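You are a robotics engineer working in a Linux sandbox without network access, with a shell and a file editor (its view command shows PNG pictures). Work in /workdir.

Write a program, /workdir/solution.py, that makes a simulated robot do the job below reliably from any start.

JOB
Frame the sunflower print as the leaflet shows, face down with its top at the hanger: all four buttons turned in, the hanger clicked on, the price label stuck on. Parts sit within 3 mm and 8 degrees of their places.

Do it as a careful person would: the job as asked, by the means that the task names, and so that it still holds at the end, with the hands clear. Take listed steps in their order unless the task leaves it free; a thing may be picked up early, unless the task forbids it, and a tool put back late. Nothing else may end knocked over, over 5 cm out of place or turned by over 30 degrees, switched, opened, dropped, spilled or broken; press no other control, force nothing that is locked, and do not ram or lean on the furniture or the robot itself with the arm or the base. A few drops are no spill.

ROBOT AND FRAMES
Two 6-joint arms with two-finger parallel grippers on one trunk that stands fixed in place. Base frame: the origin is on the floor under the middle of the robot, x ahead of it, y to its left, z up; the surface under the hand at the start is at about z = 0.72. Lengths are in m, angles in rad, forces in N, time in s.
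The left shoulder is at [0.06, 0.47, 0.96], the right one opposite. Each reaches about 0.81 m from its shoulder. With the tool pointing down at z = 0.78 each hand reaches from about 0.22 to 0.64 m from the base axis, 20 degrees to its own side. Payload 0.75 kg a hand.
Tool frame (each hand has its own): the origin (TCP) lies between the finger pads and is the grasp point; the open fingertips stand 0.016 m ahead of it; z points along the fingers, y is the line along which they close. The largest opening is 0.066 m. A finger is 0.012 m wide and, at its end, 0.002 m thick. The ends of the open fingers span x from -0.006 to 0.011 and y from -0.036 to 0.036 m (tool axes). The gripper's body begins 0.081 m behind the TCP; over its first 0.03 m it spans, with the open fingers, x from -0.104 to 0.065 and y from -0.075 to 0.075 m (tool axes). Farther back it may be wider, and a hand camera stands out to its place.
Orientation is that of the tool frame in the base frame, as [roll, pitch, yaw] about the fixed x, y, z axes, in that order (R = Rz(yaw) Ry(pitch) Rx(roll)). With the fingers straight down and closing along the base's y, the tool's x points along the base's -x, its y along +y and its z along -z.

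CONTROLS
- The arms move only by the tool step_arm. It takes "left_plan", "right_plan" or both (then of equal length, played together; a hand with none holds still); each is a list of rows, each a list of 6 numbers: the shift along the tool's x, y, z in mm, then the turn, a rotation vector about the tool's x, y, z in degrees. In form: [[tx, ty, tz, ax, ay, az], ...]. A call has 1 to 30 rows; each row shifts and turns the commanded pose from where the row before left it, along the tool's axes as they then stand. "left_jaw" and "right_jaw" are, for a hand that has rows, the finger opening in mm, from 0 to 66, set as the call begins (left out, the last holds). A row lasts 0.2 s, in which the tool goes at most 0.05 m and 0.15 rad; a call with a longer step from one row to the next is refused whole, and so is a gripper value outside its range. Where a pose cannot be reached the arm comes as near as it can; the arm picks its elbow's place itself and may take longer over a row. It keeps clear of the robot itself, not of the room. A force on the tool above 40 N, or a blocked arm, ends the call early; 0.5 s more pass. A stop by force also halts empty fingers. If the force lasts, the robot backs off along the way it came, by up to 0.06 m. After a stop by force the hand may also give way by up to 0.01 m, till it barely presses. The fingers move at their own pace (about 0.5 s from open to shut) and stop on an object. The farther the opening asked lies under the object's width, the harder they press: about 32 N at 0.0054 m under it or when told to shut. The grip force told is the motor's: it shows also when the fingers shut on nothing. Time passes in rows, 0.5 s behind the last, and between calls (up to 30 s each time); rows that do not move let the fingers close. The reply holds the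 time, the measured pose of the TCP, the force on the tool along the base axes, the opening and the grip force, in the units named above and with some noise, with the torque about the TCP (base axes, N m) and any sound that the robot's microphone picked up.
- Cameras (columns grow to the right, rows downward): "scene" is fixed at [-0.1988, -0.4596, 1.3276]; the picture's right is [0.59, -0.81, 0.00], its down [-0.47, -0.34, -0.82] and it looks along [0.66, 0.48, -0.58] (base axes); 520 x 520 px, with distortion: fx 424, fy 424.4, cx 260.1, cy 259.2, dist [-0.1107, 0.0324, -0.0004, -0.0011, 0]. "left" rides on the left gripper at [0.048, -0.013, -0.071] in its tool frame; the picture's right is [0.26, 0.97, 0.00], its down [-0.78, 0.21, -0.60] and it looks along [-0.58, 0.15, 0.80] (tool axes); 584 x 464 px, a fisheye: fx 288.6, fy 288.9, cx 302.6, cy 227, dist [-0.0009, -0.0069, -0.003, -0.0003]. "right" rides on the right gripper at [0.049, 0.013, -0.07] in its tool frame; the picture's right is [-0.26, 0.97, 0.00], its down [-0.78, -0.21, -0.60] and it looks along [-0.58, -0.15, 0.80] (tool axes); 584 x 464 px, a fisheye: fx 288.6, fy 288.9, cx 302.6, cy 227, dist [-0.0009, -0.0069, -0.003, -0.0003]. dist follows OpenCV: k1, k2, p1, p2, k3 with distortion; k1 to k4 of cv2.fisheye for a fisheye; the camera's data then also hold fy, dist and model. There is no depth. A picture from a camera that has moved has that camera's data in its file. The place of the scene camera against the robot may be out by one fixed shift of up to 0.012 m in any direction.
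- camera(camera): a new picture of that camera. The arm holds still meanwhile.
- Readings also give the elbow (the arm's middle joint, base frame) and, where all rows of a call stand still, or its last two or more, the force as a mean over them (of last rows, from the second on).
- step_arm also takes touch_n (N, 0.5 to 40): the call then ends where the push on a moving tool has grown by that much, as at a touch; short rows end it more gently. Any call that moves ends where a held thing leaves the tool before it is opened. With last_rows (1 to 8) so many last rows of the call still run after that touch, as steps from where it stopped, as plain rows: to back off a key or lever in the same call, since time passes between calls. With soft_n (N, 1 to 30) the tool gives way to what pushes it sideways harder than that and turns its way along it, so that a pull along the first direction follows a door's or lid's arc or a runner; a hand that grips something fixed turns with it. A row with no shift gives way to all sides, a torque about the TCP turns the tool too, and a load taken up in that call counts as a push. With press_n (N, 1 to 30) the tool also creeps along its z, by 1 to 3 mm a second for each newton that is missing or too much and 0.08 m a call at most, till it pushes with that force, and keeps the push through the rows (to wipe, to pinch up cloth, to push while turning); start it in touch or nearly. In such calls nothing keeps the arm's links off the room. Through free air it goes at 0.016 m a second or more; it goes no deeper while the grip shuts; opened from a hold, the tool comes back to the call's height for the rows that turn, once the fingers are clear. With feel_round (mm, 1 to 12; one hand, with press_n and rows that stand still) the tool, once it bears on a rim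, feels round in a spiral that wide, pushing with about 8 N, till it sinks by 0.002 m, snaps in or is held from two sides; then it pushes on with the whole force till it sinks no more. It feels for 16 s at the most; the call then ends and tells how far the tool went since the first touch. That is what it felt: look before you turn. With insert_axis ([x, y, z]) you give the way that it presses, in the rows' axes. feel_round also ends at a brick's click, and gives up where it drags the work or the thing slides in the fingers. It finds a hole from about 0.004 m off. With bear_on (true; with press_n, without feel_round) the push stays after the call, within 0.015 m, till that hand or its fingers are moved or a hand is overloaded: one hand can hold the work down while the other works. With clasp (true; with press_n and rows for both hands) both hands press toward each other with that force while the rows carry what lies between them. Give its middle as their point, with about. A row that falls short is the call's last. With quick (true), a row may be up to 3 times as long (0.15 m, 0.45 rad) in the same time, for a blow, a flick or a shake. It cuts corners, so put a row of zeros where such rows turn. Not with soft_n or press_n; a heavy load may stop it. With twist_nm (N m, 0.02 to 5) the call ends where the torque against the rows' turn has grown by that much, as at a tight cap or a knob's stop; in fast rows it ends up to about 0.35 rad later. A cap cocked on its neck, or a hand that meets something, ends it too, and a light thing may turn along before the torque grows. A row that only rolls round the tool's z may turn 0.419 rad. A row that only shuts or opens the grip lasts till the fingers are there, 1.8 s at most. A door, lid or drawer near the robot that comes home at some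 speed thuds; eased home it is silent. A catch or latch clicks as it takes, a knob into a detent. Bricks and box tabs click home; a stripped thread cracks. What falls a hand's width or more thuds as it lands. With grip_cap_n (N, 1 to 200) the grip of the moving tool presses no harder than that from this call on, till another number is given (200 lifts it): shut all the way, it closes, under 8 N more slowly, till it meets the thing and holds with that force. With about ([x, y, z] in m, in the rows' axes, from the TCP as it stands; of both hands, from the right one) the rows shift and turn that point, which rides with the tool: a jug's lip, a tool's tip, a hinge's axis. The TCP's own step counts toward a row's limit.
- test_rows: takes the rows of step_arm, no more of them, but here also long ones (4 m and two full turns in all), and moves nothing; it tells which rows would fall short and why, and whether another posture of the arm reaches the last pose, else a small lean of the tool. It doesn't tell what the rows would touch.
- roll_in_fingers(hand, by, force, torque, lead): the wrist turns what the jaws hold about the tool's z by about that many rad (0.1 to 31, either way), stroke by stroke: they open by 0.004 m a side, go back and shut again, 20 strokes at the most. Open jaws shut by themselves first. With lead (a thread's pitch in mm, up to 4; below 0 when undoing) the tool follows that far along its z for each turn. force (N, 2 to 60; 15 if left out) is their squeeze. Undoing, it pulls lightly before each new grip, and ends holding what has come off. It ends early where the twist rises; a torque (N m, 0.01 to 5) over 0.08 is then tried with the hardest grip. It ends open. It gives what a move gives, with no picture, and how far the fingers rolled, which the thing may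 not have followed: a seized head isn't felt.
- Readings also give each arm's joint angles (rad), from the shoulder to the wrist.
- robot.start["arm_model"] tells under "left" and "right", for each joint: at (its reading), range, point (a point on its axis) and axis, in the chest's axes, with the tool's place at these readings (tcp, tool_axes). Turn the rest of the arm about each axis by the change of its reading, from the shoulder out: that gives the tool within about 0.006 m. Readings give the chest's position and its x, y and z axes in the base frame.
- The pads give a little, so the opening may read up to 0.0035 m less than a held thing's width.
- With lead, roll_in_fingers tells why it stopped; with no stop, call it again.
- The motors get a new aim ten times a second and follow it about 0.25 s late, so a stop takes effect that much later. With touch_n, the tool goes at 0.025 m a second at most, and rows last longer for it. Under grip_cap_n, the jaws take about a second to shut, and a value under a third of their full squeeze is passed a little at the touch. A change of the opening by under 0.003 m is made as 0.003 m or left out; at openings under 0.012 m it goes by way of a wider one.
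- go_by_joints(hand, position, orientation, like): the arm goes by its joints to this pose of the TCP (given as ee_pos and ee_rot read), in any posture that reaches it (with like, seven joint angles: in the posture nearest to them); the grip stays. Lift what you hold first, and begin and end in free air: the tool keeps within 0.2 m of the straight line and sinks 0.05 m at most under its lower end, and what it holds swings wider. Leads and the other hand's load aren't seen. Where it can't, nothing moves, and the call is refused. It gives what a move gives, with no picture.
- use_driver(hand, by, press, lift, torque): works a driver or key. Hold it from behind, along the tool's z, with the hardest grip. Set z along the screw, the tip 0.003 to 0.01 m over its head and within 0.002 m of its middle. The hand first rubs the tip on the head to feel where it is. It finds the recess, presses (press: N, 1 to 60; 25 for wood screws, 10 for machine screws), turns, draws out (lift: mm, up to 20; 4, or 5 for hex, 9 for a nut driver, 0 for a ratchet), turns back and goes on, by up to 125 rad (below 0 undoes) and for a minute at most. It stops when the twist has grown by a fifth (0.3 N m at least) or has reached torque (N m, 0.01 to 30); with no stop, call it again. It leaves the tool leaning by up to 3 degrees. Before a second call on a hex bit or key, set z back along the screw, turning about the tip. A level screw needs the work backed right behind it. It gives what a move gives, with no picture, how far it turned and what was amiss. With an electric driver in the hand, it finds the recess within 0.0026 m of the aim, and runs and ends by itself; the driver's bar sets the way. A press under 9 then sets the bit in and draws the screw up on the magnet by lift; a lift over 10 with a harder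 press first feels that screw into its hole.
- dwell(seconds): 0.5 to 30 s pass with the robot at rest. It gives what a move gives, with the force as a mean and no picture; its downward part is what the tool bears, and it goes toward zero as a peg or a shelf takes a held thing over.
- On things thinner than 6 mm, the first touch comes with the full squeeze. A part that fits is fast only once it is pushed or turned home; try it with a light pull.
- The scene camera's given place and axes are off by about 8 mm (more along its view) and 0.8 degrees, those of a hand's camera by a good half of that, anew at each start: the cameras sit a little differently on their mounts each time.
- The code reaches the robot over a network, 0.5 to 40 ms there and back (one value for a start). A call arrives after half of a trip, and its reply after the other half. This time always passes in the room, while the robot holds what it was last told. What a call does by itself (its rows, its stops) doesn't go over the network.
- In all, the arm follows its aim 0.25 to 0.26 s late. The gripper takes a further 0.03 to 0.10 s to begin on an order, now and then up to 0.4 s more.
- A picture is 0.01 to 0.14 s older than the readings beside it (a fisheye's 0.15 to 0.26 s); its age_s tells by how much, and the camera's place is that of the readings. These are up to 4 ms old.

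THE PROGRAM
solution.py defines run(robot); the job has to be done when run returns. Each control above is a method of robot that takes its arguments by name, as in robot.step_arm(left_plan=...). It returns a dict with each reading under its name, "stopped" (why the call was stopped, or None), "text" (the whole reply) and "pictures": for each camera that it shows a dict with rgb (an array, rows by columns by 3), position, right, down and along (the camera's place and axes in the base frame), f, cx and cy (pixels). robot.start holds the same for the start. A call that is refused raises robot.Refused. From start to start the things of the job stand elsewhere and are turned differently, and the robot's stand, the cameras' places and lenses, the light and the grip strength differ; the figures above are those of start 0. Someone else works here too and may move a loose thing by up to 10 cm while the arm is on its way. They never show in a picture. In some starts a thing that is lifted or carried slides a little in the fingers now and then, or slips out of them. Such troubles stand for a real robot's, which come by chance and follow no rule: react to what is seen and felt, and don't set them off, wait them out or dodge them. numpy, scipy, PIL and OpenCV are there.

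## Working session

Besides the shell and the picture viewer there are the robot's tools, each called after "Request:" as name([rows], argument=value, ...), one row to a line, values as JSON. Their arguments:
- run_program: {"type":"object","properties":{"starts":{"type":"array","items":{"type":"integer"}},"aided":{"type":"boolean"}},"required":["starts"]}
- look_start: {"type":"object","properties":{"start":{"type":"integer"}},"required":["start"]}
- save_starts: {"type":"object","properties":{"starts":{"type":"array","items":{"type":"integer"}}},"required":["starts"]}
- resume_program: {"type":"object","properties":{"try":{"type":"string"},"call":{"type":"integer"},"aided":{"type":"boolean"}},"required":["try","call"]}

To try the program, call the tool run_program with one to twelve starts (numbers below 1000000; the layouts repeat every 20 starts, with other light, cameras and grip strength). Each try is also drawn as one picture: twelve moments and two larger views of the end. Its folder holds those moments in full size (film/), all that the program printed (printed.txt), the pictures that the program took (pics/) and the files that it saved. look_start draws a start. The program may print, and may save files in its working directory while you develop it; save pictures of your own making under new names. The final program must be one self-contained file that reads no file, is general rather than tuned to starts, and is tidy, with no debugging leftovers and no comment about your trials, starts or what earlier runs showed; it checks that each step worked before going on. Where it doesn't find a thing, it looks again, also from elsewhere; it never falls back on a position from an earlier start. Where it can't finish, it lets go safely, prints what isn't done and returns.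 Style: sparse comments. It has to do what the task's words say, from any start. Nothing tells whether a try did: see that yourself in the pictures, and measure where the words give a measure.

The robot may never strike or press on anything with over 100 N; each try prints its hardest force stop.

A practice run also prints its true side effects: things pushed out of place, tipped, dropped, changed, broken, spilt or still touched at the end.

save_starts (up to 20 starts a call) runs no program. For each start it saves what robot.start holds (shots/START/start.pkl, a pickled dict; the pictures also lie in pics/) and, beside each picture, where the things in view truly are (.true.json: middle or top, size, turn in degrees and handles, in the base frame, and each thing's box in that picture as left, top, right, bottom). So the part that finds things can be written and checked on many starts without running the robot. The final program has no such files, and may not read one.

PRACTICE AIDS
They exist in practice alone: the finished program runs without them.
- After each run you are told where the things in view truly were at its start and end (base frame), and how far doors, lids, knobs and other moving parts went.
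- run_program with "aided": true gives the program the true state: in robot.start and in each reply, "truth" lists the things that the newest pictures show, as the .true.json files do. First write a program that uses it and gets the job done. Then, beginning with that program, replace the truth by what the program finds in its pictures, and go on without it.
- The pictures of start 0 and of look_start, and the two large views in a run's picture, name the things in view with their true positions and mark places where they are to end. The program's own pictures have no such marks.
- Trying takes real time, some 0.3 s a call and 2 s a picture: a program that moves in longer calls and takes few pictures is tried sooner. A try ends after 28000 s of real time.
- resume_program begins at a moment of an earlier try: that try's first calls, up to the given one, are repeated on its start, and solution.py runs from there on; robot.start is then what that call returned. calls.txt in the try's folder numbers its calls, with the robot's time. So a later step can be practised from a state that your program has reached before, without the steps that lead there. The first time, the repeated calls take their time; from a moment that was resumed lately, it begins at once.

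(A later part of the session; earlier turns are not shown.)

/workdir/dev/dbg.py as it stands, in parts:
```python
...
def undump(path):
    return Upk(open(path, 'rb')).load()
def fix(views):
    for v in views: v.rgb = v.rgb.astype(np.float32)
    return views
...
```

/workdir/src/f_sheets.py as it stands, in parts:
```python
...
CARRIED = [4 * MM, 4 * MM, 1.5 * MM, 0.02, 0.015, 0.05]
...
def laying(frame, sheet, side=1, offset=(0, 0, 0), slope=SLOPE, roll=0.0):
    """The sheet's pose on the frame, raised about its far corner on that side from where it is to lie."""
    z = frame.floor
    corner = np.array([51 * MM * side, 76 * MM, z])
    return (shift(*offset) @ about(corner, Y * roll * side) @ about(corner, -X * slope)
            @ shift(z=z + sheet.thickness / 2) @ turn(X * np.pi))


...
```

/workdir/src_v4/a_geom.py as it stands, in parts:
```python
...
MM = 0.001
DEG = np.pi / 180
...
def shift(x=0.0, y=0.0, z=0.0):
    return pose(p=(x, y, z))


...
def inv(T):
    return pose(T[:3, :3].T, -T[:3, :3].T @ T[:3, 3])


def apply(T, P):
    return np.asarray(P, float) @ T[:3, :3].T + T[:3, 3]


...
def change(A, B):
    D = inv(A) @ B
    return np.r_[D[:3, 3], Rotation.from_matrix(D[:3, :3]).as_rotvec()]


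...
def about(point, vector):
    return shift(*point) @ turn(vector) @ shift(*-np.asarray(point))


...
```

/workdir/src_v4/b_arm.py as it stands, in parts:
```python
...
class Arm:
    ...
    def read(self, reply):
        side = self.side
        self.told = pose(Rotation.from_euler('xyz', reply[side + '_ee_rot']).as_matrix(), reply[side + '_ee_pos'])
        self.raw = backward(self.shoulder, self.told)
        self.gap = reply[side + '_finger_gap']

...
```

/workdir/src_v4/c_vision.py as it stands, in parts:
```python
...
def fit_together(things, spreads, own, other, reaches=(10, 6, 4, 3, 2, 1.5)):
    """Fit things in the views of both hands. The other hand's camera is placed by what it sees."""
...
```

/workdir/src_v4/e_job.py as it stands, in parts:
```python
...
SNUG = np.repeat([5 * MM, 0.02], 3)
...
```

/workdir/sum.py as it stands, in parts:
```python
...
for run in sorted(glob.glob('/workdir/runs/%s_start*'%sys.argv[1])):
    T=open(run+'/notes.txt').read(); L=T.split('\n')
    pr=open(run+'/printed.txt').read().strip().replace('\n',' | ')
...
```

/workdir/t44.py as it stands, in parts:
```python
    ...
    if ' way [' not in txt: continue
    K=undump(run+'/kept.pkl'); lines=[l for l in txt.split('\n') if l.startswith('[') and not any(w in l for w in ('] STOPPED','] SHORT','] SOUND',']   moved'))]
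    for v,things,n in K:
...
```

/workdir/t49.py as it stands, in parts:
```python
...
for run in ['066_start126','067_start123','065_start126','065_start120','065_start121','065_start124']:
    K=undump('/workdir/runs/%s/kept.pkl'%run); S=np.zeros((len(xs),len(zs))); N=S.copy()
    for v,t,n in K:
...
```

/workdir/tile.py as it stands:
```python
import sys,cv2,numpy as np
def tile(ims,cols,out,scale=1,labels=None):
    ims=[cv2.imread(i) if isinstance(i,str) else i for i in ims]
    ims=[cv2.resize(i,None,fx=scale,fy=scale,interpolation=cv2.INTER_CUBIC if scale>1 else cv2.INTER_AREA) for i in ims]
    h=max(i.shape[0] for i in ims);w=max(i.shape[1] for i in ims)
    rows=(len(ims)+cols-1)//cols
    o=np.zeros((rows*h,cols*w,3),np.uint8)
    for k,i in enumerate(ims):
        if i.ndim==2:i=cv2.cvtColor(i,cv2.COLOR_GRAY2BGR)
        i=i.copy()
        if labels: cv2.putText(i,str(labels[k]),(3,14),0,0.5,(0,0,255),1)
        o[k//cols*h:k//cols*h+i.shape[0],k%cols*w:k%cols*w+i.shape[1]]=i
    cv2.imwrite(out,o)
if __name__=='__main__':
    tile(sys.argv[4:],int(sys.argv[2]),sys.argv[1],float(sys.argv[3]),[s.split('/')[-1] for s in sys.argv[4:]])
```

```bash
cd /workdir && cat src/i_label.py && sed -n 175,275p src/d_things.py
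```

```text
# ---------------------------------------------------------------- the label

LAYING, DROOP = 45 * DEG, 6 * DEG
NEAR_ENOUGH = MM * np.linspace(2.0, 2.6, 5)
DANGLING = [4 * MM, 4 * MM, MM, 0.04, 0.015, 0.1]


def spot_label(job, view, radius):
    label, feeder = job.label, job.feeder
    score, T = search(feeder, [view], feeder.centre, radius, FACING, 3 * MM, 0.5)
    label.pose, label.held = T @ label.ON_FEEDER, False
    share = fit(label, [view], [0.01, 0.01, 0.003, 0.01, 0.01, 0.1], (10, 6, 4, 3, 2))
    note('label', score, share, label.centre, yaw_of(label.pose) / DEG)
    keep(view, [label])
    tr('price label')
    if score < 0.5 or share < 0.7:
        return False
    label.pose = flat(*label.centre[:2], yaw_of(label.pose), label.centre[2])
    feeder.stand(flat(*(label.pose @ inv(label.ON_FEEDER))[:2, 3], yaw_of(label.pose)))
    return True


def find_label(job, arm):
    before = job.feeder.pose
    for side, distance, lost in ((-130, 0.16, False), (-170, 0.24, False), (-100, 0.3, False), (-130, 0.2, True)):
        with suppress(Trouble):
            if lost:
                locate(job.feeder, look_around(arm))
            edge = apply(job.feeder.pose @ Label.ON_FEEDER, corners(60, 85, 0))
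            arm.travel(arm.vantage(edge, side * DEG, 65 * DEG, distance), OPEN)
            if spot_label(job, arm.look(), 0.12):
                return
    job.feeder.pose = before
    raise Trouble('the label was not found')


def scooping(label, slope, y, z, gap=OPEN):
    """The hand with its lower fingertip so many mm beyond and above the end of the flat tab."""
    tip = label.pose @ shift(0, y * MM, z * MM) @ shift(*-label.HEAD)
    return tip @ turn(-X * slope) @ shift(z=gap / 2) @ facing(Y, -Z) @ shift(*-TIP)


def scoop_way(label, slope, nearer=0.0):
    """The lower finger meets the tab's end while it rises, since a push along the label would tear it loose."""
    depth = min(14, OPEN / MM * np.cos(slope) - 2.5)
    first = nearer + depth / np.tan(slope) - 0.4 * (depth - 1) * (1 / np.tan(slope) + 0.17)
    level = first + 0.17 * (depth - 1)
    places = [(-3.5, 22), (-3.5, -3), (first, -depth), (level, -1), (level + 1.3, 5), (level + 4, 9.5), (level + 9, 12),
              (21 - 15 * np.cos(slope), 15 * np.sin(slope))]
    return [scooping(label, slope, *place) for place in places]


def overhangs(label, view):
    """Whether the table shows beside the tab."""
    beside = view.project(apply(label.pose, MM * np.array([(x, -30, 0) for x in (-40, -32, 32, 40)])))
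    note('beside', sample(view.colours()[2], beside))
    return sample(view.colours()[2], beside).min() < -0.25


def tab_raised(label, view):
    before = label.pose
    share = fit(label, [view], [2 * MM, 2 * MM, MM, 0.01, 0.01, 0.02], (6, 4, 3, 2))
    note('flat', share, change(before, label.pose) / MM)
    keep(view, [label])
    tr('price label')
    label.pose = before
    return share < 0.88


def take_label(job, arm):
    """Scoop the overhanging tab upright with the lower finger, pinch it and peel the label off."""
    label, slopes = job.label, np.arange(64, 81, 2) * DEG
    slope = next((slope for slope in slopes if arm.ease(scoop_way(label, slope), [job.feeder], OPEN, -3 * MM) > 0), slopes[-1])
    note('scoop', slope / DEG)
    for nearer in (0, 1.5, 3):
        arm.travel(arm.joints(scoop_way(label, slope)[0]), OPEN, 0.008)
        view = arm.look()
        if not spot_label(job, view, 0.015):
            raise Trouble('the label is no longer where it was')
        if not overhangs(label, view):
            raise Trouble('the label does not stand out from its feeder')
        _, beside, start, *rise = scoop_way(label, slope, nearer)
        arm.through(between([arm.pose, beside, start], 0.005))
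        arm.settle(start, TIP + Y * OPEN / 2, MM)
        arm.through(between([start, *rise], 0.002), free=False)
        if tab_raised(label, arm.look()):
            break
    else:
        raise Trouble('the tab of the label did not rise')
    gaps = np.linspace(OPEN, 0, 7)
    for jaw, gap in zip(gaps, gaps[1:]):
        hold = scooping(label, slope, 24 - 15 * np.cos(slope), 15 * np.sin(slope), gap)
        arm.line(hold, jaw=jaw, free=False)
    arm.grip(0)
    arm.load, arm.source, label.held = (label, inv(hold) @ label.pose @ label.tab(slope + DROOP)), hold, True
    arm.line(label.pose @ shift(0, 0.025, 0.075) @ inv(label.pose) @ hold, 0.005, free=False)
    note('label gap', arm.gap / MM)
    tr('price label')


def label_miss(job, arm):
    """How far the label lies from its place on the backing: along x and y, and turned."""
    frame, label, fits = job.frame, job.label, []
    view = check_frame(job, arm)
    for x, y in itertools.product((0, -6, 6), range(-18, 19, 6)):
        label.pose = frame.pose @ shift(x * MM, y * MM, frame.floor + 0.3 * MM)
        fits.append((fit(label, [view], [5 * MM, 5 * MM, 0.3 * MM, 0.01, 0.01, 0.1], (12, 8, 5, 3, 2)), label.pose))
    share, label.pose = max(fits, key=lambda option: option[0])
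    miss = change(frame.pose, label.pose)
    note('label miss', share, miss[:2] / MM, miss[5] / DEG)
    keep(view, [frame, label])
    trl()
    if share < 0.6:
        raise Trouble('the label does not lie on the backing')
    return miss[[0, 1, 5]]


def peel_back(job, arm, way):
    """Lift the label again by its tab, while the other hand leaves its post to hold the frame down."""
    other, post = arm.other, arm.other.q
    touch = turn(Z * 13 * DEG) @ turn(-Y * 45 * DEG) @ facing(-Z, -X)
    above, down = (job.frame.pose @ shift(-0.052, 0.04, z) @ touch @ shift(*-lowest(touch)) for z in (0.045, 0.006))
    other.travel(other.joints(above), 0, 0.005)
    other.line(down, 0.005, free=False)
    arm.through(way, free=False)
    other.line(above)
    other.travel(post, OPEN, 0.005)
    check_frame(job, other)


def lay_label(job, arm):
    """Set the label's far edge down, roll the rest down behind it and draw the finger out.
    While its tab is still held, a label that lies amiss is peeled up and laid again."""
    frame, label, other = job.frame, job.label, arm.other
    aim, across = -0.8 * MM * X, np.eye(4)

    def hand(height, raised=LAYING + DROOP):
        return (across @ frame.pose @ flat(*aim, frame.floor + height * MM) @ about(label.HEAD, -X * raised)
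                @ label.tab(LAYING + DROOP - raised) @ inv(arm.load[1]))

    arm.travel(arm.joints(hand(25)))
    above = apply(frame.pose, corners(104, 70, 16, 45))
    other.travel(other.vantage(above, yaw_of(frame.pose) + 130 * DEG, 85 * DEG, 0.16), OPEN)
    watch(job, arm, DANGLING, [shift(y=y * MM) for y in (6, -6, 12, -12)])
    own = frame.pose
    check_frame(job, other)
    across = own @ inv(frame.pose)
    for enough in NEAR_ENOUGH:
        way = [hand(height) for height in (10, 8, 6, 4, 2, 0)]
        way += [hand(*step) for step in np.linspace((-2, LAYING + DROOP), (2, 0), 14)]
        arm.line(way[0], 0.004)
        arm.through(way, free=False)
        miss = label_miss(job, other)
        if length(miss[:2]) < enough and abs(miss[2]) < 5 * DEG:
            break
        peel_back(job, arm, way[::-1] + [hand(15), hand(20), hand(25)])
        aim -= miss * (1 if length(miss[:2]) > 4 * MM else 0.6)
    else:
        raise Trouble('the label did not come to lie in its place')
    arm.load, label.held = None, False
    arm.grip(0.012)
    out = frame.pose @ shift(y=-0.02) @ inv(frame.pose) @ way[-1]
    arm.line(out, 0.003)
    arm.line(shift(z=0.05) @ out)


def set_label(job):
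    arm = job.right
    place_frame(job, HANGING, 40, 25)
    if not arm.load:
        arm.other.park()
        find_label(job, arm)
        take_label(job, arm)
        checkpoint(job, 'label_taken')
    lay_label(job, arm)


def press_label(job):
    arm = dab(job, [np.array([0, y * MM, job.frame.floor]) for y in np.linspace(31.25, -31.25, 6)], 0.026, [10])
    overlook(job, arm)
    miss = label_miss(job, arm)
    arm.park()
    if length(miss[:2]) > 3 * MM or abs(miss[2]) > 8 * DEG:
        raise Trouble('the label is stuck on %.0f mm and %.0f degrees off' % (length(miss[:2]) / MM, abs(miss[2]) / DEG))
    return ramp(bright, 0.55, 0.68) * ramp(abs(red + 0.02), 0.14, 0.08) * ramp(abs(blue + 0.05), 0.16, 0.1)


def print_tint(colours):
    bright, red, blue = colours
    return ramp(bright, 0.2, 0.4) * np.maximum(ramp(red, -0.15, -0.25) * ramp(blue, -0.15, -0.05), ramp(blue, -0.8, -1.0))


def backing_tint(colours):
    bright, red, blue = colours
    return ramp(bright, 0.72, 0.6) * ramp(red, 0.22, 0.29) * ramp(blue, -0.75, -0.6)


class Feeder(Thing):
    """The label's feeder; the label lies on it, with its lower end past the front."""
    HEIGHT = 75.0

    def __init__(self):
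        Thing.__init__(self, 'label feeder', [block(-60, 60, -59, 59, 0, self.HEIGHT)])

    def tint(self, colours):
        bright, red, blue = colours
        return ramp(bright, 0.6, 0.8) * ramp(blue, -0.22, -0.14)

    def marks(self):
        return pattern([outline(corners(40, 65, self.HEIGHT, -45), 0.008)[0]],
                       [outline(corners(62, 87, self.HEIGHT, -45), 0.008)[0]])


class Leaflet(Thing):
    def __init__(self):
        Thing.__init__(self, 'leaflet', [block(-210, 210, -97 + 0.5 * z, 97, 0, z + 34) for z in range(0, 265, 33)])

    def tint(self, colours):
        bright, red, blue = colours
        return ramp(bright, 0.6, 0.75) * ramp(abs(red - 0.04), 0.1, 0.06) * ramp(abs(blue + 0.13), 0.14, 0.08)

    def marks(self):
        def face(xs, zs):
            return MM * np.array([(x, 0.5 * z - 97, z) for x in xs for z in zs])
        across = np.linspace(-200, 200, 15)
        return pattern([face(across, (8, 60, 120)), face((-200, 200), (30, 90, 150))],
                       [face(across, (0,)) - 0.012 * Y, face((-224, 224), (8, 30, 60, 90, 120, 150))])


def brass(colours):
    bright, red, blue = colours
    return ramp(blue + 0.5 * red, -0.5, -0.72) * ramp(red, 0.0, 0.1)


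class Hanger(Thing):
    """x along its plate, z from the pegs toward the bridge."""
    ON_SIDE = shift(z=5 * MM) @ turn(X * np.pi / 2)
    contrast, faint, least = (0.45, 0, -1), 5, 40

    def __init__(self):
        Thing.__init__(self, 'picture hanger', [block(-20, 20, -5, 5, 0, 1.5), block(-11, 11, -5, 5, 9.5, 11),
                                                block(-11, -9, -5, 5, 0, 11), block(9, 11, -5, 5, 0, 11)])
        self.bulk, self.tint = [block(-20, 20, -5, 5, -6, 11)], brass

    def edges(self, eye):
        found = []
        for part, axis, i, j in itertools.product(self.solids, range(3), (0, 1), (0, 1)):
            a, b = np.moveaxis(part, axis, 2)[i, j]
            faces = np.delete([Z, X, Y], axis, 0) * [[2 * i - 1], [2 * j - 1]]
            if np.prod(faces @ (eye - a)) < 0 and length(b - a) > 3 * MM:
                P, D = strung(a, b, MM, 0.1)
                left = unit(np.cross(eye - P, D))
                sign = -np.sign(left @ faces.sum(0))
                beside = P - 0.6 * MM * left * sign[:, None]
                clear = ~shadowed(beside + 0.05 * unit(P - eye), eye, self.solids)
                found.append(np.c_[P, D, sign][clear])
        found = np.concatenate(found)
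        return found[:, :3], found[:, 3:6], found[:, 6]

    def marks(self):
        plate = [(x, -0.7, z) for x in (-18, -14, -5, 5, 14, 18) for z in (4, 7)]
        bridge = [(x, y, z) for x, y in ((-10, -6), (-9, -10), (0, -10), (9, -10), (10, -6)) for z in (4, 7)]
        beside = MM * np.array([(x, y, 5) for x in (-19, 19) for y in (-9, -12)])
        return pattern([MM * np.array(plate + bridge)], [outline(corners(60, 40, 5, -4), 0.008)[0], beside])


class Label(Thing):
    """x across, y toward its red heading, z out of its face. Its lower third, the tab, bends when it is held."""
    SIZE = (50.0, 75.0)
    ON_FEEDER = shift(0, -45 * MM, 75.3 * MM)
    CREASE, HEAD = -12.5 * MM * Y, 37.5 * MM * Y
    contrast, least, held = (0.3, 0, 0.7), 50, False

    def __init__(self):
        Thing.__init__(self, 'price label', [block(-25, 25, -37.5, 37.5, -0.2, -0.1)])

    def tab(self, bend):
        return about(self.CREASE, -X * bend)

    def edges(self, eye):
        band = strung(*MM * np.array([(25, 22.5, 0), (-25, 22.5, 0)]), 2 * MM)
        P, D = (np.concatenate(part) for part in zip(outline(corners(*self.SIZE, 0), 2 * MM), band))
        tab = P[:, 1] < self.CREASE[1] + 2 * MM
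        clear = (unit(eye - P)[:, 2] > 0.3) & ~(tab & self.held)
        return P[clear], D[clear], np.ones(clear.sum())
```

```bash
cd /workdir && cat src/a_geom.py src/b_arm.py src/g_buttons.py
```

```text
"""Frame the sunflower print with two arms, guided by the cameras on their hands."""
import itertools
from contextlib import suppress

import cv2
import numpy as np
from scipy.sparse.csgraph import dijkstra
from scipy.spatial import cKDTree
from scipy.spatial.transform import Rotation

MM = 0.001
DEG = np.pi / 180
TABLE = 0.72
X, Y, Z = np.eye(3)


class Trouble(Exception):
    """A step did not go as it should."""


# ---------------------------------------------------------------- geometry

def length(v):
    return np.linalg.norm(v, axis=-1)


def unit(v):
    v = np.asarray(v, float)
    return v / (length(v)[..., None] + 1e-12)


def pose(R=np.eye(3), p=(0, 0, 0)):
    T = np.eye(4)
    T[:3, :3], T[:3, 3] = R, p
    return T


def shift(x=0.0, y=0.0, z=0.0):
    return pose(p=(x, y, z))


def turn(vector):
    return pose(Rotation.from_rotvec(vector).as_matrix())


def flat(x, y, yaw, z=TABLE):
    return shift(x, y, z) @ turn(Z * yaw)


def yaw_of(T):
    return np.arctan2(T[1, 0], T[0, 0])


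def wrap(angle):
    return (angle + np.pi) % (2 * np.pi) - np.pi


def facing(z, y, p=(0, 0, 0)):
    z = unit(z)
    x = unit(np.cross(y, z))
    return pose(np.c_[x, np.cross(z, x), z], p)


def heading(azimuth, elevation):
    return np.array([np.cos(azimuth) * np.cos(elevation), np.sin(azimuth) * np.cos(elevation), np.sin(elevation)])


def inv(T):
    return pose(T[:3, :3].T, -T[:3, :3].T @ T[:3, 3])


def apply(T, P):
    return np.asarray(P, float) @ T[:3, :3].T + T[:3, 3]


def nudge(T, step):
    return T @ shift(*step[:3]) @ turn(step[3:])


def change(A, B):
    D = inv(A) @ B
    return np.r_[D[:3, 3], Rotation.from_matrix(D[:3, :3]).as_rotvec()]


def between(poses, step):
    """Poses at even steps along straight lines through the given ones."""
    way = []
    for a, b in zip(poses, poses[1:]):
        whole = change(a, b)
        n = int(max(length(whole[:3]), 0.15 * length(whole[3:])) / step) + 1
        way += [nudge(a, whole * (k + 1) / n) for k in range(n)]
    return way


def about(point, vector):
    return shift(*point) @ turn(vector) @ shift(*-np.asarray(point))


def adjoint(T):
    R = T[:3, :3]
    return np.block([[R, np.cross(T[:3, 3], R.T).T], [np.zeros((3, 3)), R]])


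def spin(axis, angle):
    i, j = (axis + 1) % 3, (axis + 2) % 3
    R = np.zeros(np.shape(angle) + (3, 3))
    R[..., axis, axis] = 1
    R[..., i, i] = R[..., j, j] = np.cos(angle)
    R[..., j, i], R[..., i, j] = np.sin(angle), -np.sin(angle)
    return R


def slab(near, far):
    """Corners of a solid between two sections (z, x0, x1, y0, y1) given in mm."""
    return MM * np.array([[[(x, y, s[0]) for y in s[3:5]] for x in s[1:3]] for s in (near, far)])


def block(x0, x1, y0, y1, z0, z1):
    return slab((z0, x0, x1, y0, y1), (z1, x0, x1, y0, y1))


def skin(solid, step):
    """Points spread over the surface of a solid."""
    counts = [int(np.ceil(length(np.diff(solid, axis=k)).max() / step)) + 1 for k in range(3)]
    weights = [np.linspace((1, 0), (0, 1), n) for n in counts]
    points = np.einsum('ia,jb,kc,abcx->ijkx', *weights, solid)
    outer = np.ones(counts, bool)
    outer[1:-1, 1:-1, 1:-1] = False
    return points[outer]


def outside(solid, P):
    """How far points lie outside an upright block."""
    return np.maximum(solid[0, 0, 0] - P, P - solid[1, 1, 1]).max(-1)


# ---------------------------------------------------------------- the arms

UPPER, CRANK, FORE, HAND = np.hypot(0.3, 0.06), np.arctan2(0.06, 0.3), 0.3, 0.2
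LOWEST = np.array([-2.0, -1.7, 0.6, -2.98, 0.25, -2.98])
HIGHEST = np.array([2.0, 1.15, 2.95, 2.98, 2.12, 2.98])
EFFORT = np.array([1.0, 1.0, 1.0, 0.5, 0.5, 0.3])
PULSE_GAIN = np.array([0.4, 0.8, 0.5, 0.35, 0.35, 0.35])
PULSE_FLOOR = np.array([1.2, 1.3, 1.5, 0.4, 0.4, 0.4])
STIFFNESS = np.array([200.0, 200.0, 250.0, 45.0, 60.0, 10.0])
OPEN = 66 * MM
TIP = MM * np.array([4.0, 0.0, 16.0])

FINGER = [(16, -1.5, 9.5, 0, 2), (-26, -17, 17, 3, 20), (-55, -26, 33, 6, 31), (-81, -26, 33, 6, 42)]
PALM = [block(-32, 32, -75, 75, -115, -81), block(-104, 0, -28, 28, -150, -81),
        block(0, 66, -38, 38, -140, -72), block(-35, 35, -40, 40, -215, -115)]
FOREARM = block(-32, 32, -42, 42, -30, 300)
BLINKERS = [block(-26, 12, 31, 75, -40, 17), block(-26, 12, -75, -31, -40, 17)]
PEDESTAL = block(-75, 75, -75, 75, -240, 40)
DECK = block(-400, 182, -700, 700, 600, 842)


def hand_solids(gap):
    finger = [slab(a, b) + Y * gap / 2 for a, b in zip(FINGER, FINGER[1:])]
    return finger + [part * (1, -1, 1) for part in finger] + PALM


def lowest(T):
    """Midway between the fingertips' corners that lie lowest in this pose."""
    return TIP - X * 5.5 * MM * np.clip(20 * T[2, 0], -1, 1)


def links(shoulder, q):
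    """Place and axes of forearm and hand, for one set of joint angles or for many."""
    q = np.moveaxis(np.asarray(q), -1, 0)
    base = spin(2, q[0])
    elbow = shoulder + UPPER * (base @ spin(1, q[1] + CRANK))[..., 2]
    fore = base @ spin(1, q[1] + q[2])
    hand = fore @ spin(2, q[3]) @ spin(1, q[4]) @ spin(2, q[5])
    return fore, elbow, hand, elbow + FORE * fore[..., 2] + HAND * hand[..., 2]


def forward(shoulder, q):
    return pose(*links(shoulder, q)[2:])


def backward(shoulder, T):
    w = T[:3, 3] - HAND * T[:3, 2] - shoulder
    bend = np.arccos(np.clip((w @ w - UPPER ** 2 - FORE ** 2) / (2 * UPPER * FORE), -1, 1))
    lean = np.arctan2(np.hypot(w[0], w[1]), w[2]) - np.arctan2(FORE * np.sin(bend), UPPER + FORE * np.cos(bend))
    swing = np.arctan2(w[1], w[0])
    M = (spin(2, swing) @ spin(1, lean + bend)).T @ T[:3, :3]
    return np.array([swing, lean - CRANK, bend + CRANK, np.arctan2(M[1, 2], M[0, 2]),
                     np.arccos(np.clip(M[2, 2], -1, 1)), np.arctan2(M[2, 1], -M[2, 0])])


def leeway(q):
    return np.minimum(q - LOWEST, HIGHEST - q).min(-1)


def passable(path):
    """Whether the joints can go on from the first of these angles through the others."""
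    return leeway(np.array(path[1:])).min() > -0.07 and np.abs(np.diff(path, axis=0)).max() < 0.6


class Arm:
    """One arm. Poses are those of the real fingers: the readings corrected by what the camera has shown."""

    def __init__(self, robot, side, things):
        self.robot, self.side, self.things = robot, side, things
        self.sign = 1 if side == 'left' else -1
        self.shoulder = np.array([0.06, 0.47 * self.sign, 0.96])
        self.bias, self.floor = np.zeros(6), np.zeros((2, 6))
        self.other = self.load = self.source = None
        self.casts, self.level = [], 188.0
        self.jaw, self.snapped = OPEN, False
        self.read(robot.start)
        self.lens = inv(self.told) @ camera_pose(robot.start['pictures'][side])
        self.aim = self.told
        self.forget()

    def forget(self):
        """Drop the calibration."""
        self.offset, self.fingers, self.mount, self.outline = np.zeros(6), np.eye(4), self.lens, None

    def read(self, reply):
        side = self.side
        self.told = pose(Rotation.from_euler('xyz', reply[side + '_ee_rot']).as_matrix(), reply[side + '_ee_pos'])
        self.raw = backward(self.shoulder, self.told)
        self.gap = reply[side + '_finger_gap']

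    @property
    def q(self):
        return self.raw + self.offset

    @property
    def pose(self):
        return self.at(self.q)

    def at(self, q):
        return forward(self.shoulder, q) @ self.fingers

    def joints(self, T):
        return backward(self.shoulder, T @ inv(self.fingers))

    def solids(self):
        fore, elbow = links(self.shoulder, self.q)[:2]
        return [apply(self.pose, part) for part in hand_solids(self.gap)] + [apply(pose(fore, elbow), FOREARM)]

    def hull(self):
        return cKDTree(np.concatenate([skin(part, 0.025) for part in self.solids()]))

    def clearance(self, Q, skip=(), jaw=None, alone=False):
        """Least distance of arm and load from the room and the other arm, for each set of joint angles."""
        fore, elbow, hand, tcp = links(self.shoulder, np.atleast_2d(Q))
        local = [skin(part, 0.025) for part in hand_solids(self.jaw if jaw is None else jaw)]
        thing, grip = self.load or (None, None)
        if thing:
            local += [apply(grip, skin(part, 0.025)) for part in thing.solids]
        local = apply(self.fingers, np.concatenate(local))
        P = np.concatenate([local @ hand.transpose(0, 2, 1) + tcp[:, None],
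                            skin(FOREARM, 0.05) @ fore.transpose(0, 2, 1) + elbow[:, None]], 1).astype(np.float32)
        room = P[..., 2].min(1) - TABLE
        blocks = [(t.pose, part) for t in self.things if t.known and t is not thing and t not in skip
                  for part in t.bulk]
        blocks += [(pose(p=arm.shoulder), PEDESTAL) for arm in (self, self.other)] + [(shift(), DECK)]
        for T, part in blocks:
            room = np.minimum(room, outside(part, apply(inv(T), P)).min(1))
        if alone:
            return room
        return np.minimum(room, self.other.hull().query(P, distance_upper_bound=0.08)[0].min(1) - 0.015)

    def sync(self):
        """Make the commanded pose a known one."""
        for x, z in ((0, 0), (10, 10), (-10, 10), (20, 30)):
            T = shift(x * MM, 0, z * MM) @ forward(self.shoulder, self.raw - self.drag(self.q)[0])
            try:
                self.hear(self.robot.go_by_joints(hand=self.side, position=T[:3, 3].tolist(),
                                                  orientation=Rotation.from_matrix(T[:3, :3]).as_euler('xyz').tolist()))
            except self.robot.Refused:
                continue
            self.aim = T
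            return
        raise Trouble('the %s arm is stuck' % self.side)

    def hear(self, reply):
        self.read(reply)
        self.other.read(reply)
        if any(line.startswith('heard') and 'snap' in line for line in reply['text'].splitlines()):
            self.snapped = self.other.snapped = True

    def play(self, aims, jaw=None):
        """Send joint aims as rows. Tells whether all of them ran."""
        self.jaw = self.jaw if jaw is None else jaw
        rows, poses = [], [self.aim]
        for q in aims:
            last = poses[-1]
            whole = change(last, forward(self.shoulder, q - self.offset))
            parts = int(max(length(whole[:3]) / 0.048, length(whole[3:]) / 0.145)) + 1
            poses += [nudge(last, whole * (k + 1) / parts) for k in range(parts)]
        for a, b in zip(poses, poses[1:]):
            rows.append((change(a, b) / np.repeat([MM, DEG], 3)).tolist())
        for k in range(0, len(rows), 30):
            try:
                reply = self.robot.step_arm(**{self.side + '_plan': rows[k:k + 30], self.side + '_jaw': self.jaw / MM})
            except self.robot.Refused as refusal:
                raise Trouble('the %s arm refused a move: %s' % (self.side, refusal)) from refusal
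            self.hear(reply)
            self.aim = poses[min(k + 30, len(rows))]
            if reply['stopped'] or 'out of reach' in reply['text']:
                self.sync()
                return False
        return True

    def drag(self, q):
        """How far the joints sag past their aims at these angles, and how far friction holds them back."""
        fore, _, hand, tcp = links(np.zeros(3), q)
        reach, lever = length((tcp - 0.1 * hand[:, 2])[:2]), np.cross(hand[:, 2], -Z)
        sag = [-1.4, 60 * reach - 2, 3, 10 * lever @ fore[:, 2], 6 * lever @ fore @ spin(2, q[3])[:, 1], 0]
        return MM * np.array(sag) + self.bias, MM * np.array([2.5, 7 + 28 * reach, 6.8, 1.8, 3.3, 2.5])

    def follow(self, path, jaw=None, free=True):
        """Run through joint angles, each aim led by the friction that the joint has to overcome.
        Moves through free air also refine the estimate of the sag."""
        path = np.array([self.q] + list(path))
        ahead = path[np.minimum(np.arange(1, len(path)) + 1, len(path) - 1)]
        behind = path[np.maximum(np.arange(1, len(path)) - 3, 0)]
        lead = np.tanh((ahead - behind) / (3 * MM))
        sag, friction = np.moveaxis([self.drag(q) for q in path[1:]], 1, 0)
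        aims = path[1:] - sag + friction * lead
        done = self.play(list(aims) + [aims[-1], path[-1] - sag[-1]], jaw)
        if done and free:
            self.bias += 0.4 * np.clip(self.q - path[-1], -0.012, 0.012) * np.abs(lead[-1])
        return done

    def line(self, goal, step=0.01, jaw=None, free=True):
        return self.through(between([self.pose, goal], step), jaw, free)

    def through(self, poses, jaw=None, free=True):
        path = [self.joints(T) for T in poses]
        if not passable([self.q, *path]):
            raise Trouble('the %s arm cannot follow that line' % self.side)
        return self.follow(path, jaw, free)

    def jacobian(self, point=TIP):
        q = self.q
        return np.array([apply(self.at(q + 1e-4 * e), point) - apply(self.at(q), point) for e in np.eye(6)]).T / 1e-4

    def strain(self, force):
        """How far the joints' aims must lie past their angles for the fingertips to push with that force."""
        give = force @ self.jacobian() / STIFFNESS
        return give + np.clip(give, -self.drag(self.q)[1], self.drag(self.q)[1])

    def press(self, forces):
        """Push down where the fingertips rest, harder and harder until something snaps."""
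        rest = self.q - self.drag(self.q)[0]
        for force in forces:
            if not self.play([rest + self.strain(-Z * force)] * 5) or self.snapped:
                break
        self.play([rest] * 2)

    def grip(self, jaw, rows=3):
        self.play([self.q - self.drag(self.q)[0]] * rows, jaw)

    def settle(self, goal, point=TIP, within=0.5 * MM, tries=8):
        """Work a point of the hand onto its place by short pulses, which move a sticking joint a little."""
        for _ in range(tries):
            q, miss = self.q, apply(goal, point) - apply(self.pose, point)
            wrist = (self.joints(goal) - q)[3:]
            wrist[np.abs(wrist) < 6 * MM] = 0
            if length(miss) < within and not wrist.any():
                break
            J = self.jacobian(point)
            want = np.r_[np.linalg.solve(J[:, :3], miss - J[:, 3:] @ wrist), wrist]
            step = np.clip(want, -0.02, 0.02) * (np.abs(want) * length(J.T) > within / 2.5)
            step[3:] = np.clip(wrist, -0.02, 0.02)
            way, (sag, friction) = ((step > 0).astype(int), np.arange(6)), self.drag(q)
            pulse = np.sign(step) * np.maximum(PULSE_FLOOR * friction + self.floor[way], 0) + step / PULSE_GAIN
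            if not self.play([q - sag + pulse, q - sag + step]):
                break
            short = np.abs(step) - (self.q - q) * np.sign(step)
            self.floor[way] = np.clip(self.floor[way] + np.clip(0.5 * short / PULSE_GAIN, -0.004, 0.004), -0.012, 0.012)

    def route(self, goal, margin, skip=()):
        """Corners of a free way in joint space, from a roadmap whose edges are checked on demand."""
        ends = np.array([self.q, goal])
        slack = np.maximum(margin - self.clearance(ends, skip) + 2 * MM, 0)

        def free(a, b):
            Q = np.linspace(a, b, int(length((b - a) * EFFORT) / 0.03) + 3)
            near = np.exp(-length((Q[:, None] - ends) * EFFORT) / 0.15) @ slack
            return (self.clearance(Q, skip) > margin - near).all()

        if free(*ends):
            return ends
        random = np.random.default_rng(0)
        for spread in (0.25, 0.5, 0.9):
            mix = random.uniform(size=(150, 1))
            nodes = mix * ends[0] + (1 - mix) * ends[1] + random.normal(size=(150, 6)) * spread
            nodes = nodes[leeway(nodes) > 0]
            nodes = np.r_[ends, nodes[self.clearance(nodes, skip) > margin + 0.01]]
            cost = length((nodes[:, None] - nodes) * EFFORT) + 0.1
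            cost[0, 1] = cost[1, 0] = np.inf
            sound = set()
            for _ in range(120):
                far, before = dijkstra(cost, indices=1, return_predecessors=True)
                if np.isinf(far[0]):
                    break
                way = [0]
                while way[-1] != 1:
                    way.append(before[way[-1]])
                for a, b in zip(way, way[1:]):
                    if (a, b) not in sound and not free(nodes[a], nodes[b]):
                        cost[a, b] = cost[b, a] = np.inf
                        break
                    sound.add((a, b))
                else:
                    return nodes[way]
        raise Trouble('no free way for the %s arm' % self.side)

    def travel(self, goal, jaw=None, margin=0.02, skip=()):
        self.jaw = self.jaw if jaw is None else jaw
        if leeway(goal) < -0.05:
            raise Trouble('the %s arm cannot reach that far' % self.side)
        for _ in range(2):
            corners = self.route(goal, margin, skip)
            path, pace = [], 0.07 if self.load else 0.1
            for a, b in zip(corners, corners[1:]):
                n = int(length((b - a) * np.maximum(EFFORT, 0.8)) / pace * 1.25) + 2
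                s = np.arange(1, n + 1) / n
                path += list(a + (s - 0.1 * np.sin(2 * np.pi * s))[:, None] * (b - a))
            if self.follow(path) or np.abs(self.q - goal).max() < 0.06:
                return
        raise Trouble('the %s arm was stopped on its way' % self.side)

    def park(self):
        home = self.joints(facing(-Z, Y, (0.3, 0.38 * self.sign, 0.99)))
        if np.abs(self.q - home).max() > 0.1:
            self.travel(home)

    def ease(self, poses, skip=(), jaw=None, margin=0.008):
        """How comfortably the arm passes through these poses; below zero if it cannot."""
        Q = np.array([self.joints(T) for T in poses])
        spare = leeway(Q).min()
        if spare < 0 or np.abs(np.diff(Q, axis=0)).max(initial=0) > 1.5:
            return -1.0
        room = self.clearance(Q, skip, jaw, alone=True).min() - margin
        return min(spare, 0.5) + 15 * min(room, 0.02) if room > 0 else room

    def look(self):
        return View(self, self.robot.camera(camera=self.side)['pictures'][self.side])

    def vantage(self, points, azimuth, elevation, distance, roll=None, skip=(), margin=0.02):
        """Joint angles from which the camera has a free view of some points, as nearly from that direction as can be."""
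        camera = inv(self.fingers) @ self.mount
        sight = inv(facing(SIGHT, Y, camera[:3, 3]))
        points = np.atleast_2d(points)
        middle, wanted, now = points.mean(0), heading(azimuth, elevation), self.q
        rival, options = self.other.hull(), []
        for da, de, far in itertools.product((0, -20, 20, -45, 45, -80, 80), (0, -12, 12, -25), (1, 1.25, 1.6)):
            way = heading(azimuth + da * DEG, elevation + de * DEG)
            eye = middle + way * distance * far
            if rival.query(np.linspace(eye, middle + 0.04 * way, 12))[0].min() < 0.02:
                continue
            for angle in np.arange(0, 360, 30) * DEG:
                T = facing(-way, heading(angle, 0), eye) @ sight
                q = self.joints(T)
                if leeway(q) > 0:
                    rays = unit(apply(inv(T @ camera), points))
                    hidden = shadowed(apply(inv(T), points), camera[:3, 3], BLINKERS)
                    hidden |= (rays[:, 2] < 0.6) | (np.abs(rays[:, 1]) > 0.65)
                    cost = 2.5 * length(way - wanted) + 1.5 * (far - 1) + 3 * max(0.25 - leeway(q), 0) + 4 * hidden.mean()
                    cost += 0.15 * length((q - now) * EFFORT) + (0 if roll is None else 0.3 * abs(q[5] - roll))
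                    options.append((cost, q))
        Q = np.array([q for _, q in sorted(options, key=lambda option: option[0])])
        for k in range(0, len(Q), 40):
            free = self.clearance(Q[k:k + 40], skip) > margin
            if free.any():
                return Q[k + free.argmax()]
        raise Trouble('the %s camera finds no place to look from' % self.side)


# ---------------------------------------------------------------- the buttons

TURNED, ENOUGH, BEARING = 94 * DEG, 86 * DEG, 8 * MM


def button_angle(frame, button, view):
    """Measure the button; tells how far it is turned in."""
    seat, angles = frame.pose @ button.seat, np.arange(-21, 112, 3) * DEG
    tab = MM * np.array([(x, y, 1.5) for x in (8, 11, 14, 17) for y in (-2.5, 0, 2.5)]
                        + [(x, 0, z) for x in (9, 12, 15) for z in (5, 9)])
    uv = view.project(np.array([apply(seat @ turn(Z * angle), tab) for angle in angles]))
    score = (sample(brass(view.colours()), uv) * view.sees(uv)).mean(1)
    button.pose = seat @ turn(Z * np.average(angles, weights=np.maximum(score - 0.7 * score.max(), 0) + 1e-9))
    share = fit(button, [view], [2 * MM, 2 * MM, 0.3 * MM, 0.002, 0.002, 0.2], (8, 5, 3, 2, 2))
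    note('button', button.name, score.max(), share, yaw_of(inv(seat) @ button.pose) / DEG, 'true', ROBOT[0].truth.get(button.name.replace('button', 'turn button'), {}).get('now'))
    if score.max() < 0.4 or share < 0.5:
        raise Trouble('the %s is not seen' % button.name)
    return yaw_of(inv(seat) @ button.pose)


def turn_button(job, button):
    """Pinch the button's fin and turn it about its rivet, bearing down so that the frame stays."""
    frame, options = job.frame, []

    def look_from(angle):
        arm.travel(arm.joints(shift(z=0.04) @ frame.pose @ button.seat @ turn(Z * angle) @ hold), OPEN)
        return button_angle(frame, button, check_frame(job, arm))

    place_frame(job, FILLING, 45, 35)
    for arm, half, lean in itertools.product(job.arms, (1, -1), (0, 15, -15, 25, -25, 35, -35)):
        hold = shift((12 - lean / 15) * MM, 0, 3.5 * MM) @ turn(Y * lean * DEG) @ facing(-Z, Y * half)
        hold = hold @ shift(*-TIP) @ shift(z=-5 * MM * abs(np.sin(lean * DEG)))
        arc = [frame.pose @ button.seat @ turn(Z * angle) @ hold for angle in np.linspace(0, TURNED, 5)]
        poses = [shift(z=0.04) @ arc[0], *arc, shift(z=0.04) @ arc[-1]]
        options.append((arm.ease(poses, [frame], 0.024, margin=0) * (1 - abs(lean) / 55), arm, hold))
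    arm, hold = best(options, button.name)
    arm.other.park()
    angle = look_from(0)
    for more in (0, 3 * DEG, 6 * DEG, 9 * DEG):
        if angle > ENOUGH:
            break
        for height in (0.012, 0):
            arm.line(shift(z=height) @ button.pose @ hold, 0.005, 0.024)
            arm.settle(shift(z=height) @ button.pose @ hold, within=MM, tries=5)
        arm.grip(0)
        steps = np.linspace(0, TURNED + more - angle, 4 + int((TURNED - angle) / (6 * DEG)))
        arm.through([button.pose @ flat(0, 0, step, -BEARING) @ hold for step in (0, 0, *steps)], free=False)
        arm.grip(0.024)
        arm.line(shift(z=0.04) @ arm.pose)
        angle = look_from(np.pi / 2)
    arm.park()
    if angle <= ENOUGH:
        raise Trouble('the %s did not turn in' % button.name)
```

```bash
cd /workdir && cat > t51.py <<'EOF'
from lib import *
import sys, time
run = '/workdir/runs/073_start150'
K = undump(run + '/kept.pkl')
job = undump(run + '/step7.pkl')[0]
lines = [l for l in open(run + '/notes.txt').read().split('\n') if l.startswith('[') and not any(w in l for w in ('] STOPPED', '] SHORT', '] SOUND', ']   moved'))]
calls = [int(lines[max(n - 1, 0)][1:].split()[0]) for _, _, n in K]
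for c in (154, 172, 190):
    (own, things, _), (other, _, _) = [k for k, cc in zip(K, calls) if cc == c][:2]
    fix([own, other]); frame, sheet = things
    F, S, E = frame.pose, sheet.pose, other.pose
    # nominal pose
    S0 = F @ laying(frame, sheet, offset=Z * 0.035)
    for a, y in itertools.product((0, 4, -4, 8, -8), (0, -6, -12)):
        frame.pose, other.pose = F, E
        sheet.pose = S0 @ about(60 * MM * Y, Z * a * DEG) @ shift(y=y * MM)
        t = time.time()
        sh = fit_together([frame, sheet], [SNUG, CARRIED], own, other)
        print(c, a, y, np.round(sh, 2), (apply(inv(frame.pose), sheet.centre) / MM).round(1), (change(S0, sheet.pose) / np.repeat([MM, DEG], 3)).round(1), round(time.time() - t, 2))
EOF
python t51.py; grep -h "watch" runs/07[0-3]*/notes.txt | awk '{print $4,$5}' | tr -d '[]' | awk '{printf "%s ", $2}' | fold -w 200 | head -20
```

```text
154 0 0 [0.94 1.  ] [-6.7 15.2 83. ] [-6.6 -4.4 -1.6  0.8  0.9 -3.6] 0.08
154 0 -6 [0.94 1.  ] [-6.7 15.4 83. ] [-6.6 -4.6 -1.6  0.7  0.9 -3.6] 0.08
154 0 -12 [0.94 1.  ] [-6.7 15.6 83. ] [-6.7 -4.9 -1.6  0.5  0.9 -3.6] 0.08
154 4 0 [0.92 0.12] [ 2.9 13.4 81.8] [ 3.  -3.3  0.2 -0.   0.   5.1] 0.08
154 4 -6 [0.9  0.63] [ 9.1 16.  82.8] [ 9.2 -5.8 -1.4  0.6  0.7 -3.5] 0.08
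154 4 -12 [0.9  0.63] [ 9.1 16.2 82.8] [ 9.2 -6.2 -1.3  0.4  0.8 -3.5] 0.09
154 -4 0 [0.95 1.  ] [-6.7 15.2 83. ] [-6.6 -4.3 -1.7  0.8  0.9 -3.6] 0.09
154 -4 -6 [0.94 1.  ] [-6.7 15.4 83. ] [-6.7 -4.6 -1.6  0.7  0.9 -3.6] 0.08
154 -4 -12 [0.94 1.  ] [-6.7 15.6 83. ] [-6.7 -4.9 -1.6  0.5  0.9 -3.6] 0.09
154 8 0 [0.89 0.11] [ 7.4 10.4 83.9] [ 7.3  0.2 -0.   0.1 -0.1  9.3] 0.09
154 8 -6 [0.89 0.12] [ 7.7 14.6 82.7] [ 7.7 -4.5 -0.8  0.4 -0.   5.8] 0.08
154 8 -12 [0.85 0.1 ] [ 8.9 18.2 79.6] [ 8.9 -8.9 -0.   0.  -0.   4.1] 0.08
154 -8 0 [0.95 1.  ] [-6.8 15.2 83. ] [-6.7 -4.3 -1.7  0.8  0.9 -3.6] 0.08
154 -8 -6 [0.94 1.  ] [-6.7 15.4 83. ] [-6.7 -4.6 -1.6  0.6  0.9 -3.6] 0.08
154 -8 -12 [0.94 1.  ] [-6.7 15.6 83. ] [-6.7 -4.9 -1.6  0.5  0.9 -3.6] 0.08
172 0 0 [0.93 0.16] [ 0.4  8.6 85.1] [ 0.6  1.7  0.2 -0.3  0.   4.7] 0.08
172 0 -6 [0.93 0.14] [-0.  21.8 77.3] [  0.3 -13.5   0.3  -0.1   0.    3.3] 0.08
172 0 -12 [0.93 0.37] [ 3.5 21.7 80.4] [  3.7 -12.5  -1.7   0.9   0.7  -4.9] 0.08
172 4 0 [0.91 0.2 ] [ 4.5  8.5 80.7] [ 4.7 -0.1  3.7 -1.2 -0.8  2.1] 0.08
172 4 -6 [0.91 0.11] [ 4.9 16.  82.6] [ 5.1 -6.1 -1.1  0.4 -0.   6.5] 0.08
172 4 -12 [0.91 0.58] [ 9.2 22.4 79.9] [  9.6 -13.3  -1.7   0.6   1.2  -3.8] 0.08
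172 -4 0 [0.93 0.57] [-8.7  7.8 86.6] [-8.6  3.1 -0.6  0.1 -0.1 -4.7] 0.08
172 -4 -6 [0.95 1.  ] [-9.3 21.  80.8] [ -8.9 -11.2  -2.1   0.7   0.9  -4.7] 0.07
172 -4 -12 [0.95 1.  ] [-9.3 21.2 80.7] [ -8.9 -11.5  -2.    0.6   0.9  -4.7] 0.08
172 8 0 [0.89 0.1 ] [ 7.3 10.8 79.5] [ 7.3 -1.5  2.9 -0.8 -0.6  5.7] 0.08
172 8 -6 [0.89 0.07] [ 9.7 16.1 82.1] [ 9.8 -6.3 -0.8  0.4 -0.   8. ] 0.08
172 8 -12 [0.91 0.58] [ 9.2 22.4 80. ] [  9.7 -13.4  -1.7   0.6   1.2  -3.8] 0.07
172 -8 0 [0.93 0.57] [-8.8  7.7 86.6] [-8.7  3.1 -0.5  0.  -0.1 -4.8] 0.08
172 -8 -6 [0.95 1.  ] [-9.3 21.  80.8] [ -8.9 -11.2  -2.1   0.7   0.9  -4.7] 0.08
172 -8 -12 [0.95 1.  ] [-9.3 21.2 80.7] [ -9.  -11.5  -2.    0.6   0.9  -4.7] 0.08
190 0 0 [0.93 0.14] [ 0.3  8.  86.5] [ 1.   1.7  0.2 -0.3  0.   5.1] 0.08
190 0 -6 [0.94 1.  ] [-9.  20.9 80.8] [ -8.2 -12.4  -1.2   0.3   0.5  -4.6] 0.08
190 0 -12 [0.94 1.  ] [-9.1 21.2 80.6] [ -8.2 -12.8  -1.    0.1   0.6  -4.6] 0.08
190 4 0 [0.9  0.19] [ 4.5  8.  81.5] [ 4.9  0.1  3.8 -1.3 -0.9  2. ] 0.06
190 4 -6 [0.92 0.14] [ 6.7 15.4 86.8] [ 7.2 -5.2 -2.8  1.2 -0.1  3.8] 0.08
190 4 -12 [0.91 0.59] [ 9.1 22.8 79.4] [  9.6 -14.1  -1.1   0.4   1.   -3.8] 0.07
190 -4 0 [0.93 0.58] [-8.1  7.2 87.5] [-7.5  2.7 -0.2 -0.   0.  -4.6] 0.08
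190 -4 -6 [0.94 1.  ] [-9.  20.9 80.8] [ -8.2 -12.4  -1.2   0.3   0.5  -4.6] 0.08
190 -4 -12 [0.94 1.  ] [-9.1 21.2 80.6] [ -8.3 -12.8  -1.1   0.1   0.6  -4.6] 0.08
190 8 0 [0.89 0.09] [ 7.5 10.5 80.2] [ 7.7 -1.4  2.9 -0.8 -0.6  5.7] 0.08
190 8 -6 [0.88 0.07] [ 9.8 15.9 83. ] [10.2 -6.3 -0.8  0.4 -0.1  7.9] 0.08
190 8 -12 [0.91 0.59] [ 9.1 22.7 79.4] [  9.7 -14.2  -1.    0.4   1.   -3.8] 0.08
190 -8 0 [0.93 0.57] [-8.2  7.1 87.5] [-7.5  2.8 -0.2 -0.1 -0.  -4.6] 0.08
190 -8 -6 [0.94 1.  ] [-9.1 20.9 80.8] [ -8.3 -12.4  -1.2   0.3   0.6  -4.6] 0.08
190 -8 -12 [0.94 1.  ] [-9.1 21.2 80.6] [ -8.3 -12.8  -1.1   0.1   0.6  -4.6] 0.08
0.94 0.99 1. 0.99 1. 0.95 0.96 0.92 0.73 0.86 0.79 0.78 0.8 1. 1. 1. 1. 0.77 0.85 0.8 0.62 0.96 0.96 0.96 0.94 1. 0.98 0.97 0.95 0.95 0.88 0.82 0.8 0.89 1. 1. 1. 1. 0.91 0.86 0.85 0.67 1. 0.98 0.96 0.
95 1. 0.91 0.97 0.95 0.95 0.84 0.69 0.71 0.85 1. 1. 1. 1. 0.87 0.81 0.9 0.73 0.97 0.95 0.96 0.9 1. 0.72 0.84 0.82 0.85 0.86 0.77 0.71 0.82 1. 1. 1. 1. 0.69 0.83 0.83 0.62 0.88 0.97 0.97 0.96 0.97 0.96
 0.96 1. 0.97 0.96 0.95 0.86 0.87 0.88 0.83 0.9 0.15 0.12 0.14 0.14 0.98 0.95 0.93 0.88 0.9 0.79 0.84 0.88 1. 1. 1. 1. 0.9 0.81 0.84 0.8 0.85 0.83 0.76 0.84 0.78 0.72 0.97 0.89 0.91 0.9 1. 0.98 0.99 0
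.95 0.94 0.84 0.74 0.68 0.79 1. 1. 1. 1. 0.72 0.82 0.8 0.59 0.92 0.93 0.98 0.97 0.98 0.94 0.94 1. 0.98 0.95 0.97 0.88 0.92 0.86 0.84 0.91 1. 1. 1. 1. 0.8 0.87 0.85 0.64 1. 0.95 0.95 0.97 1. 0.91 0.98 
0.96 0.93 0.92 0.85 0.84 0.9 1. 1. 1. 1. 0.88 0.86 0.85 0.6 0.97 0.99 1. 0.98 0.96 0.97 0.94 1. 0.99 0.95 0.96 0.97 0.92 0.78 0.82 0.88 1. 1. 1. 1. 0.89 0.77 0.8 0.66 0.97 0.99 0.93 0.95 1. 
```

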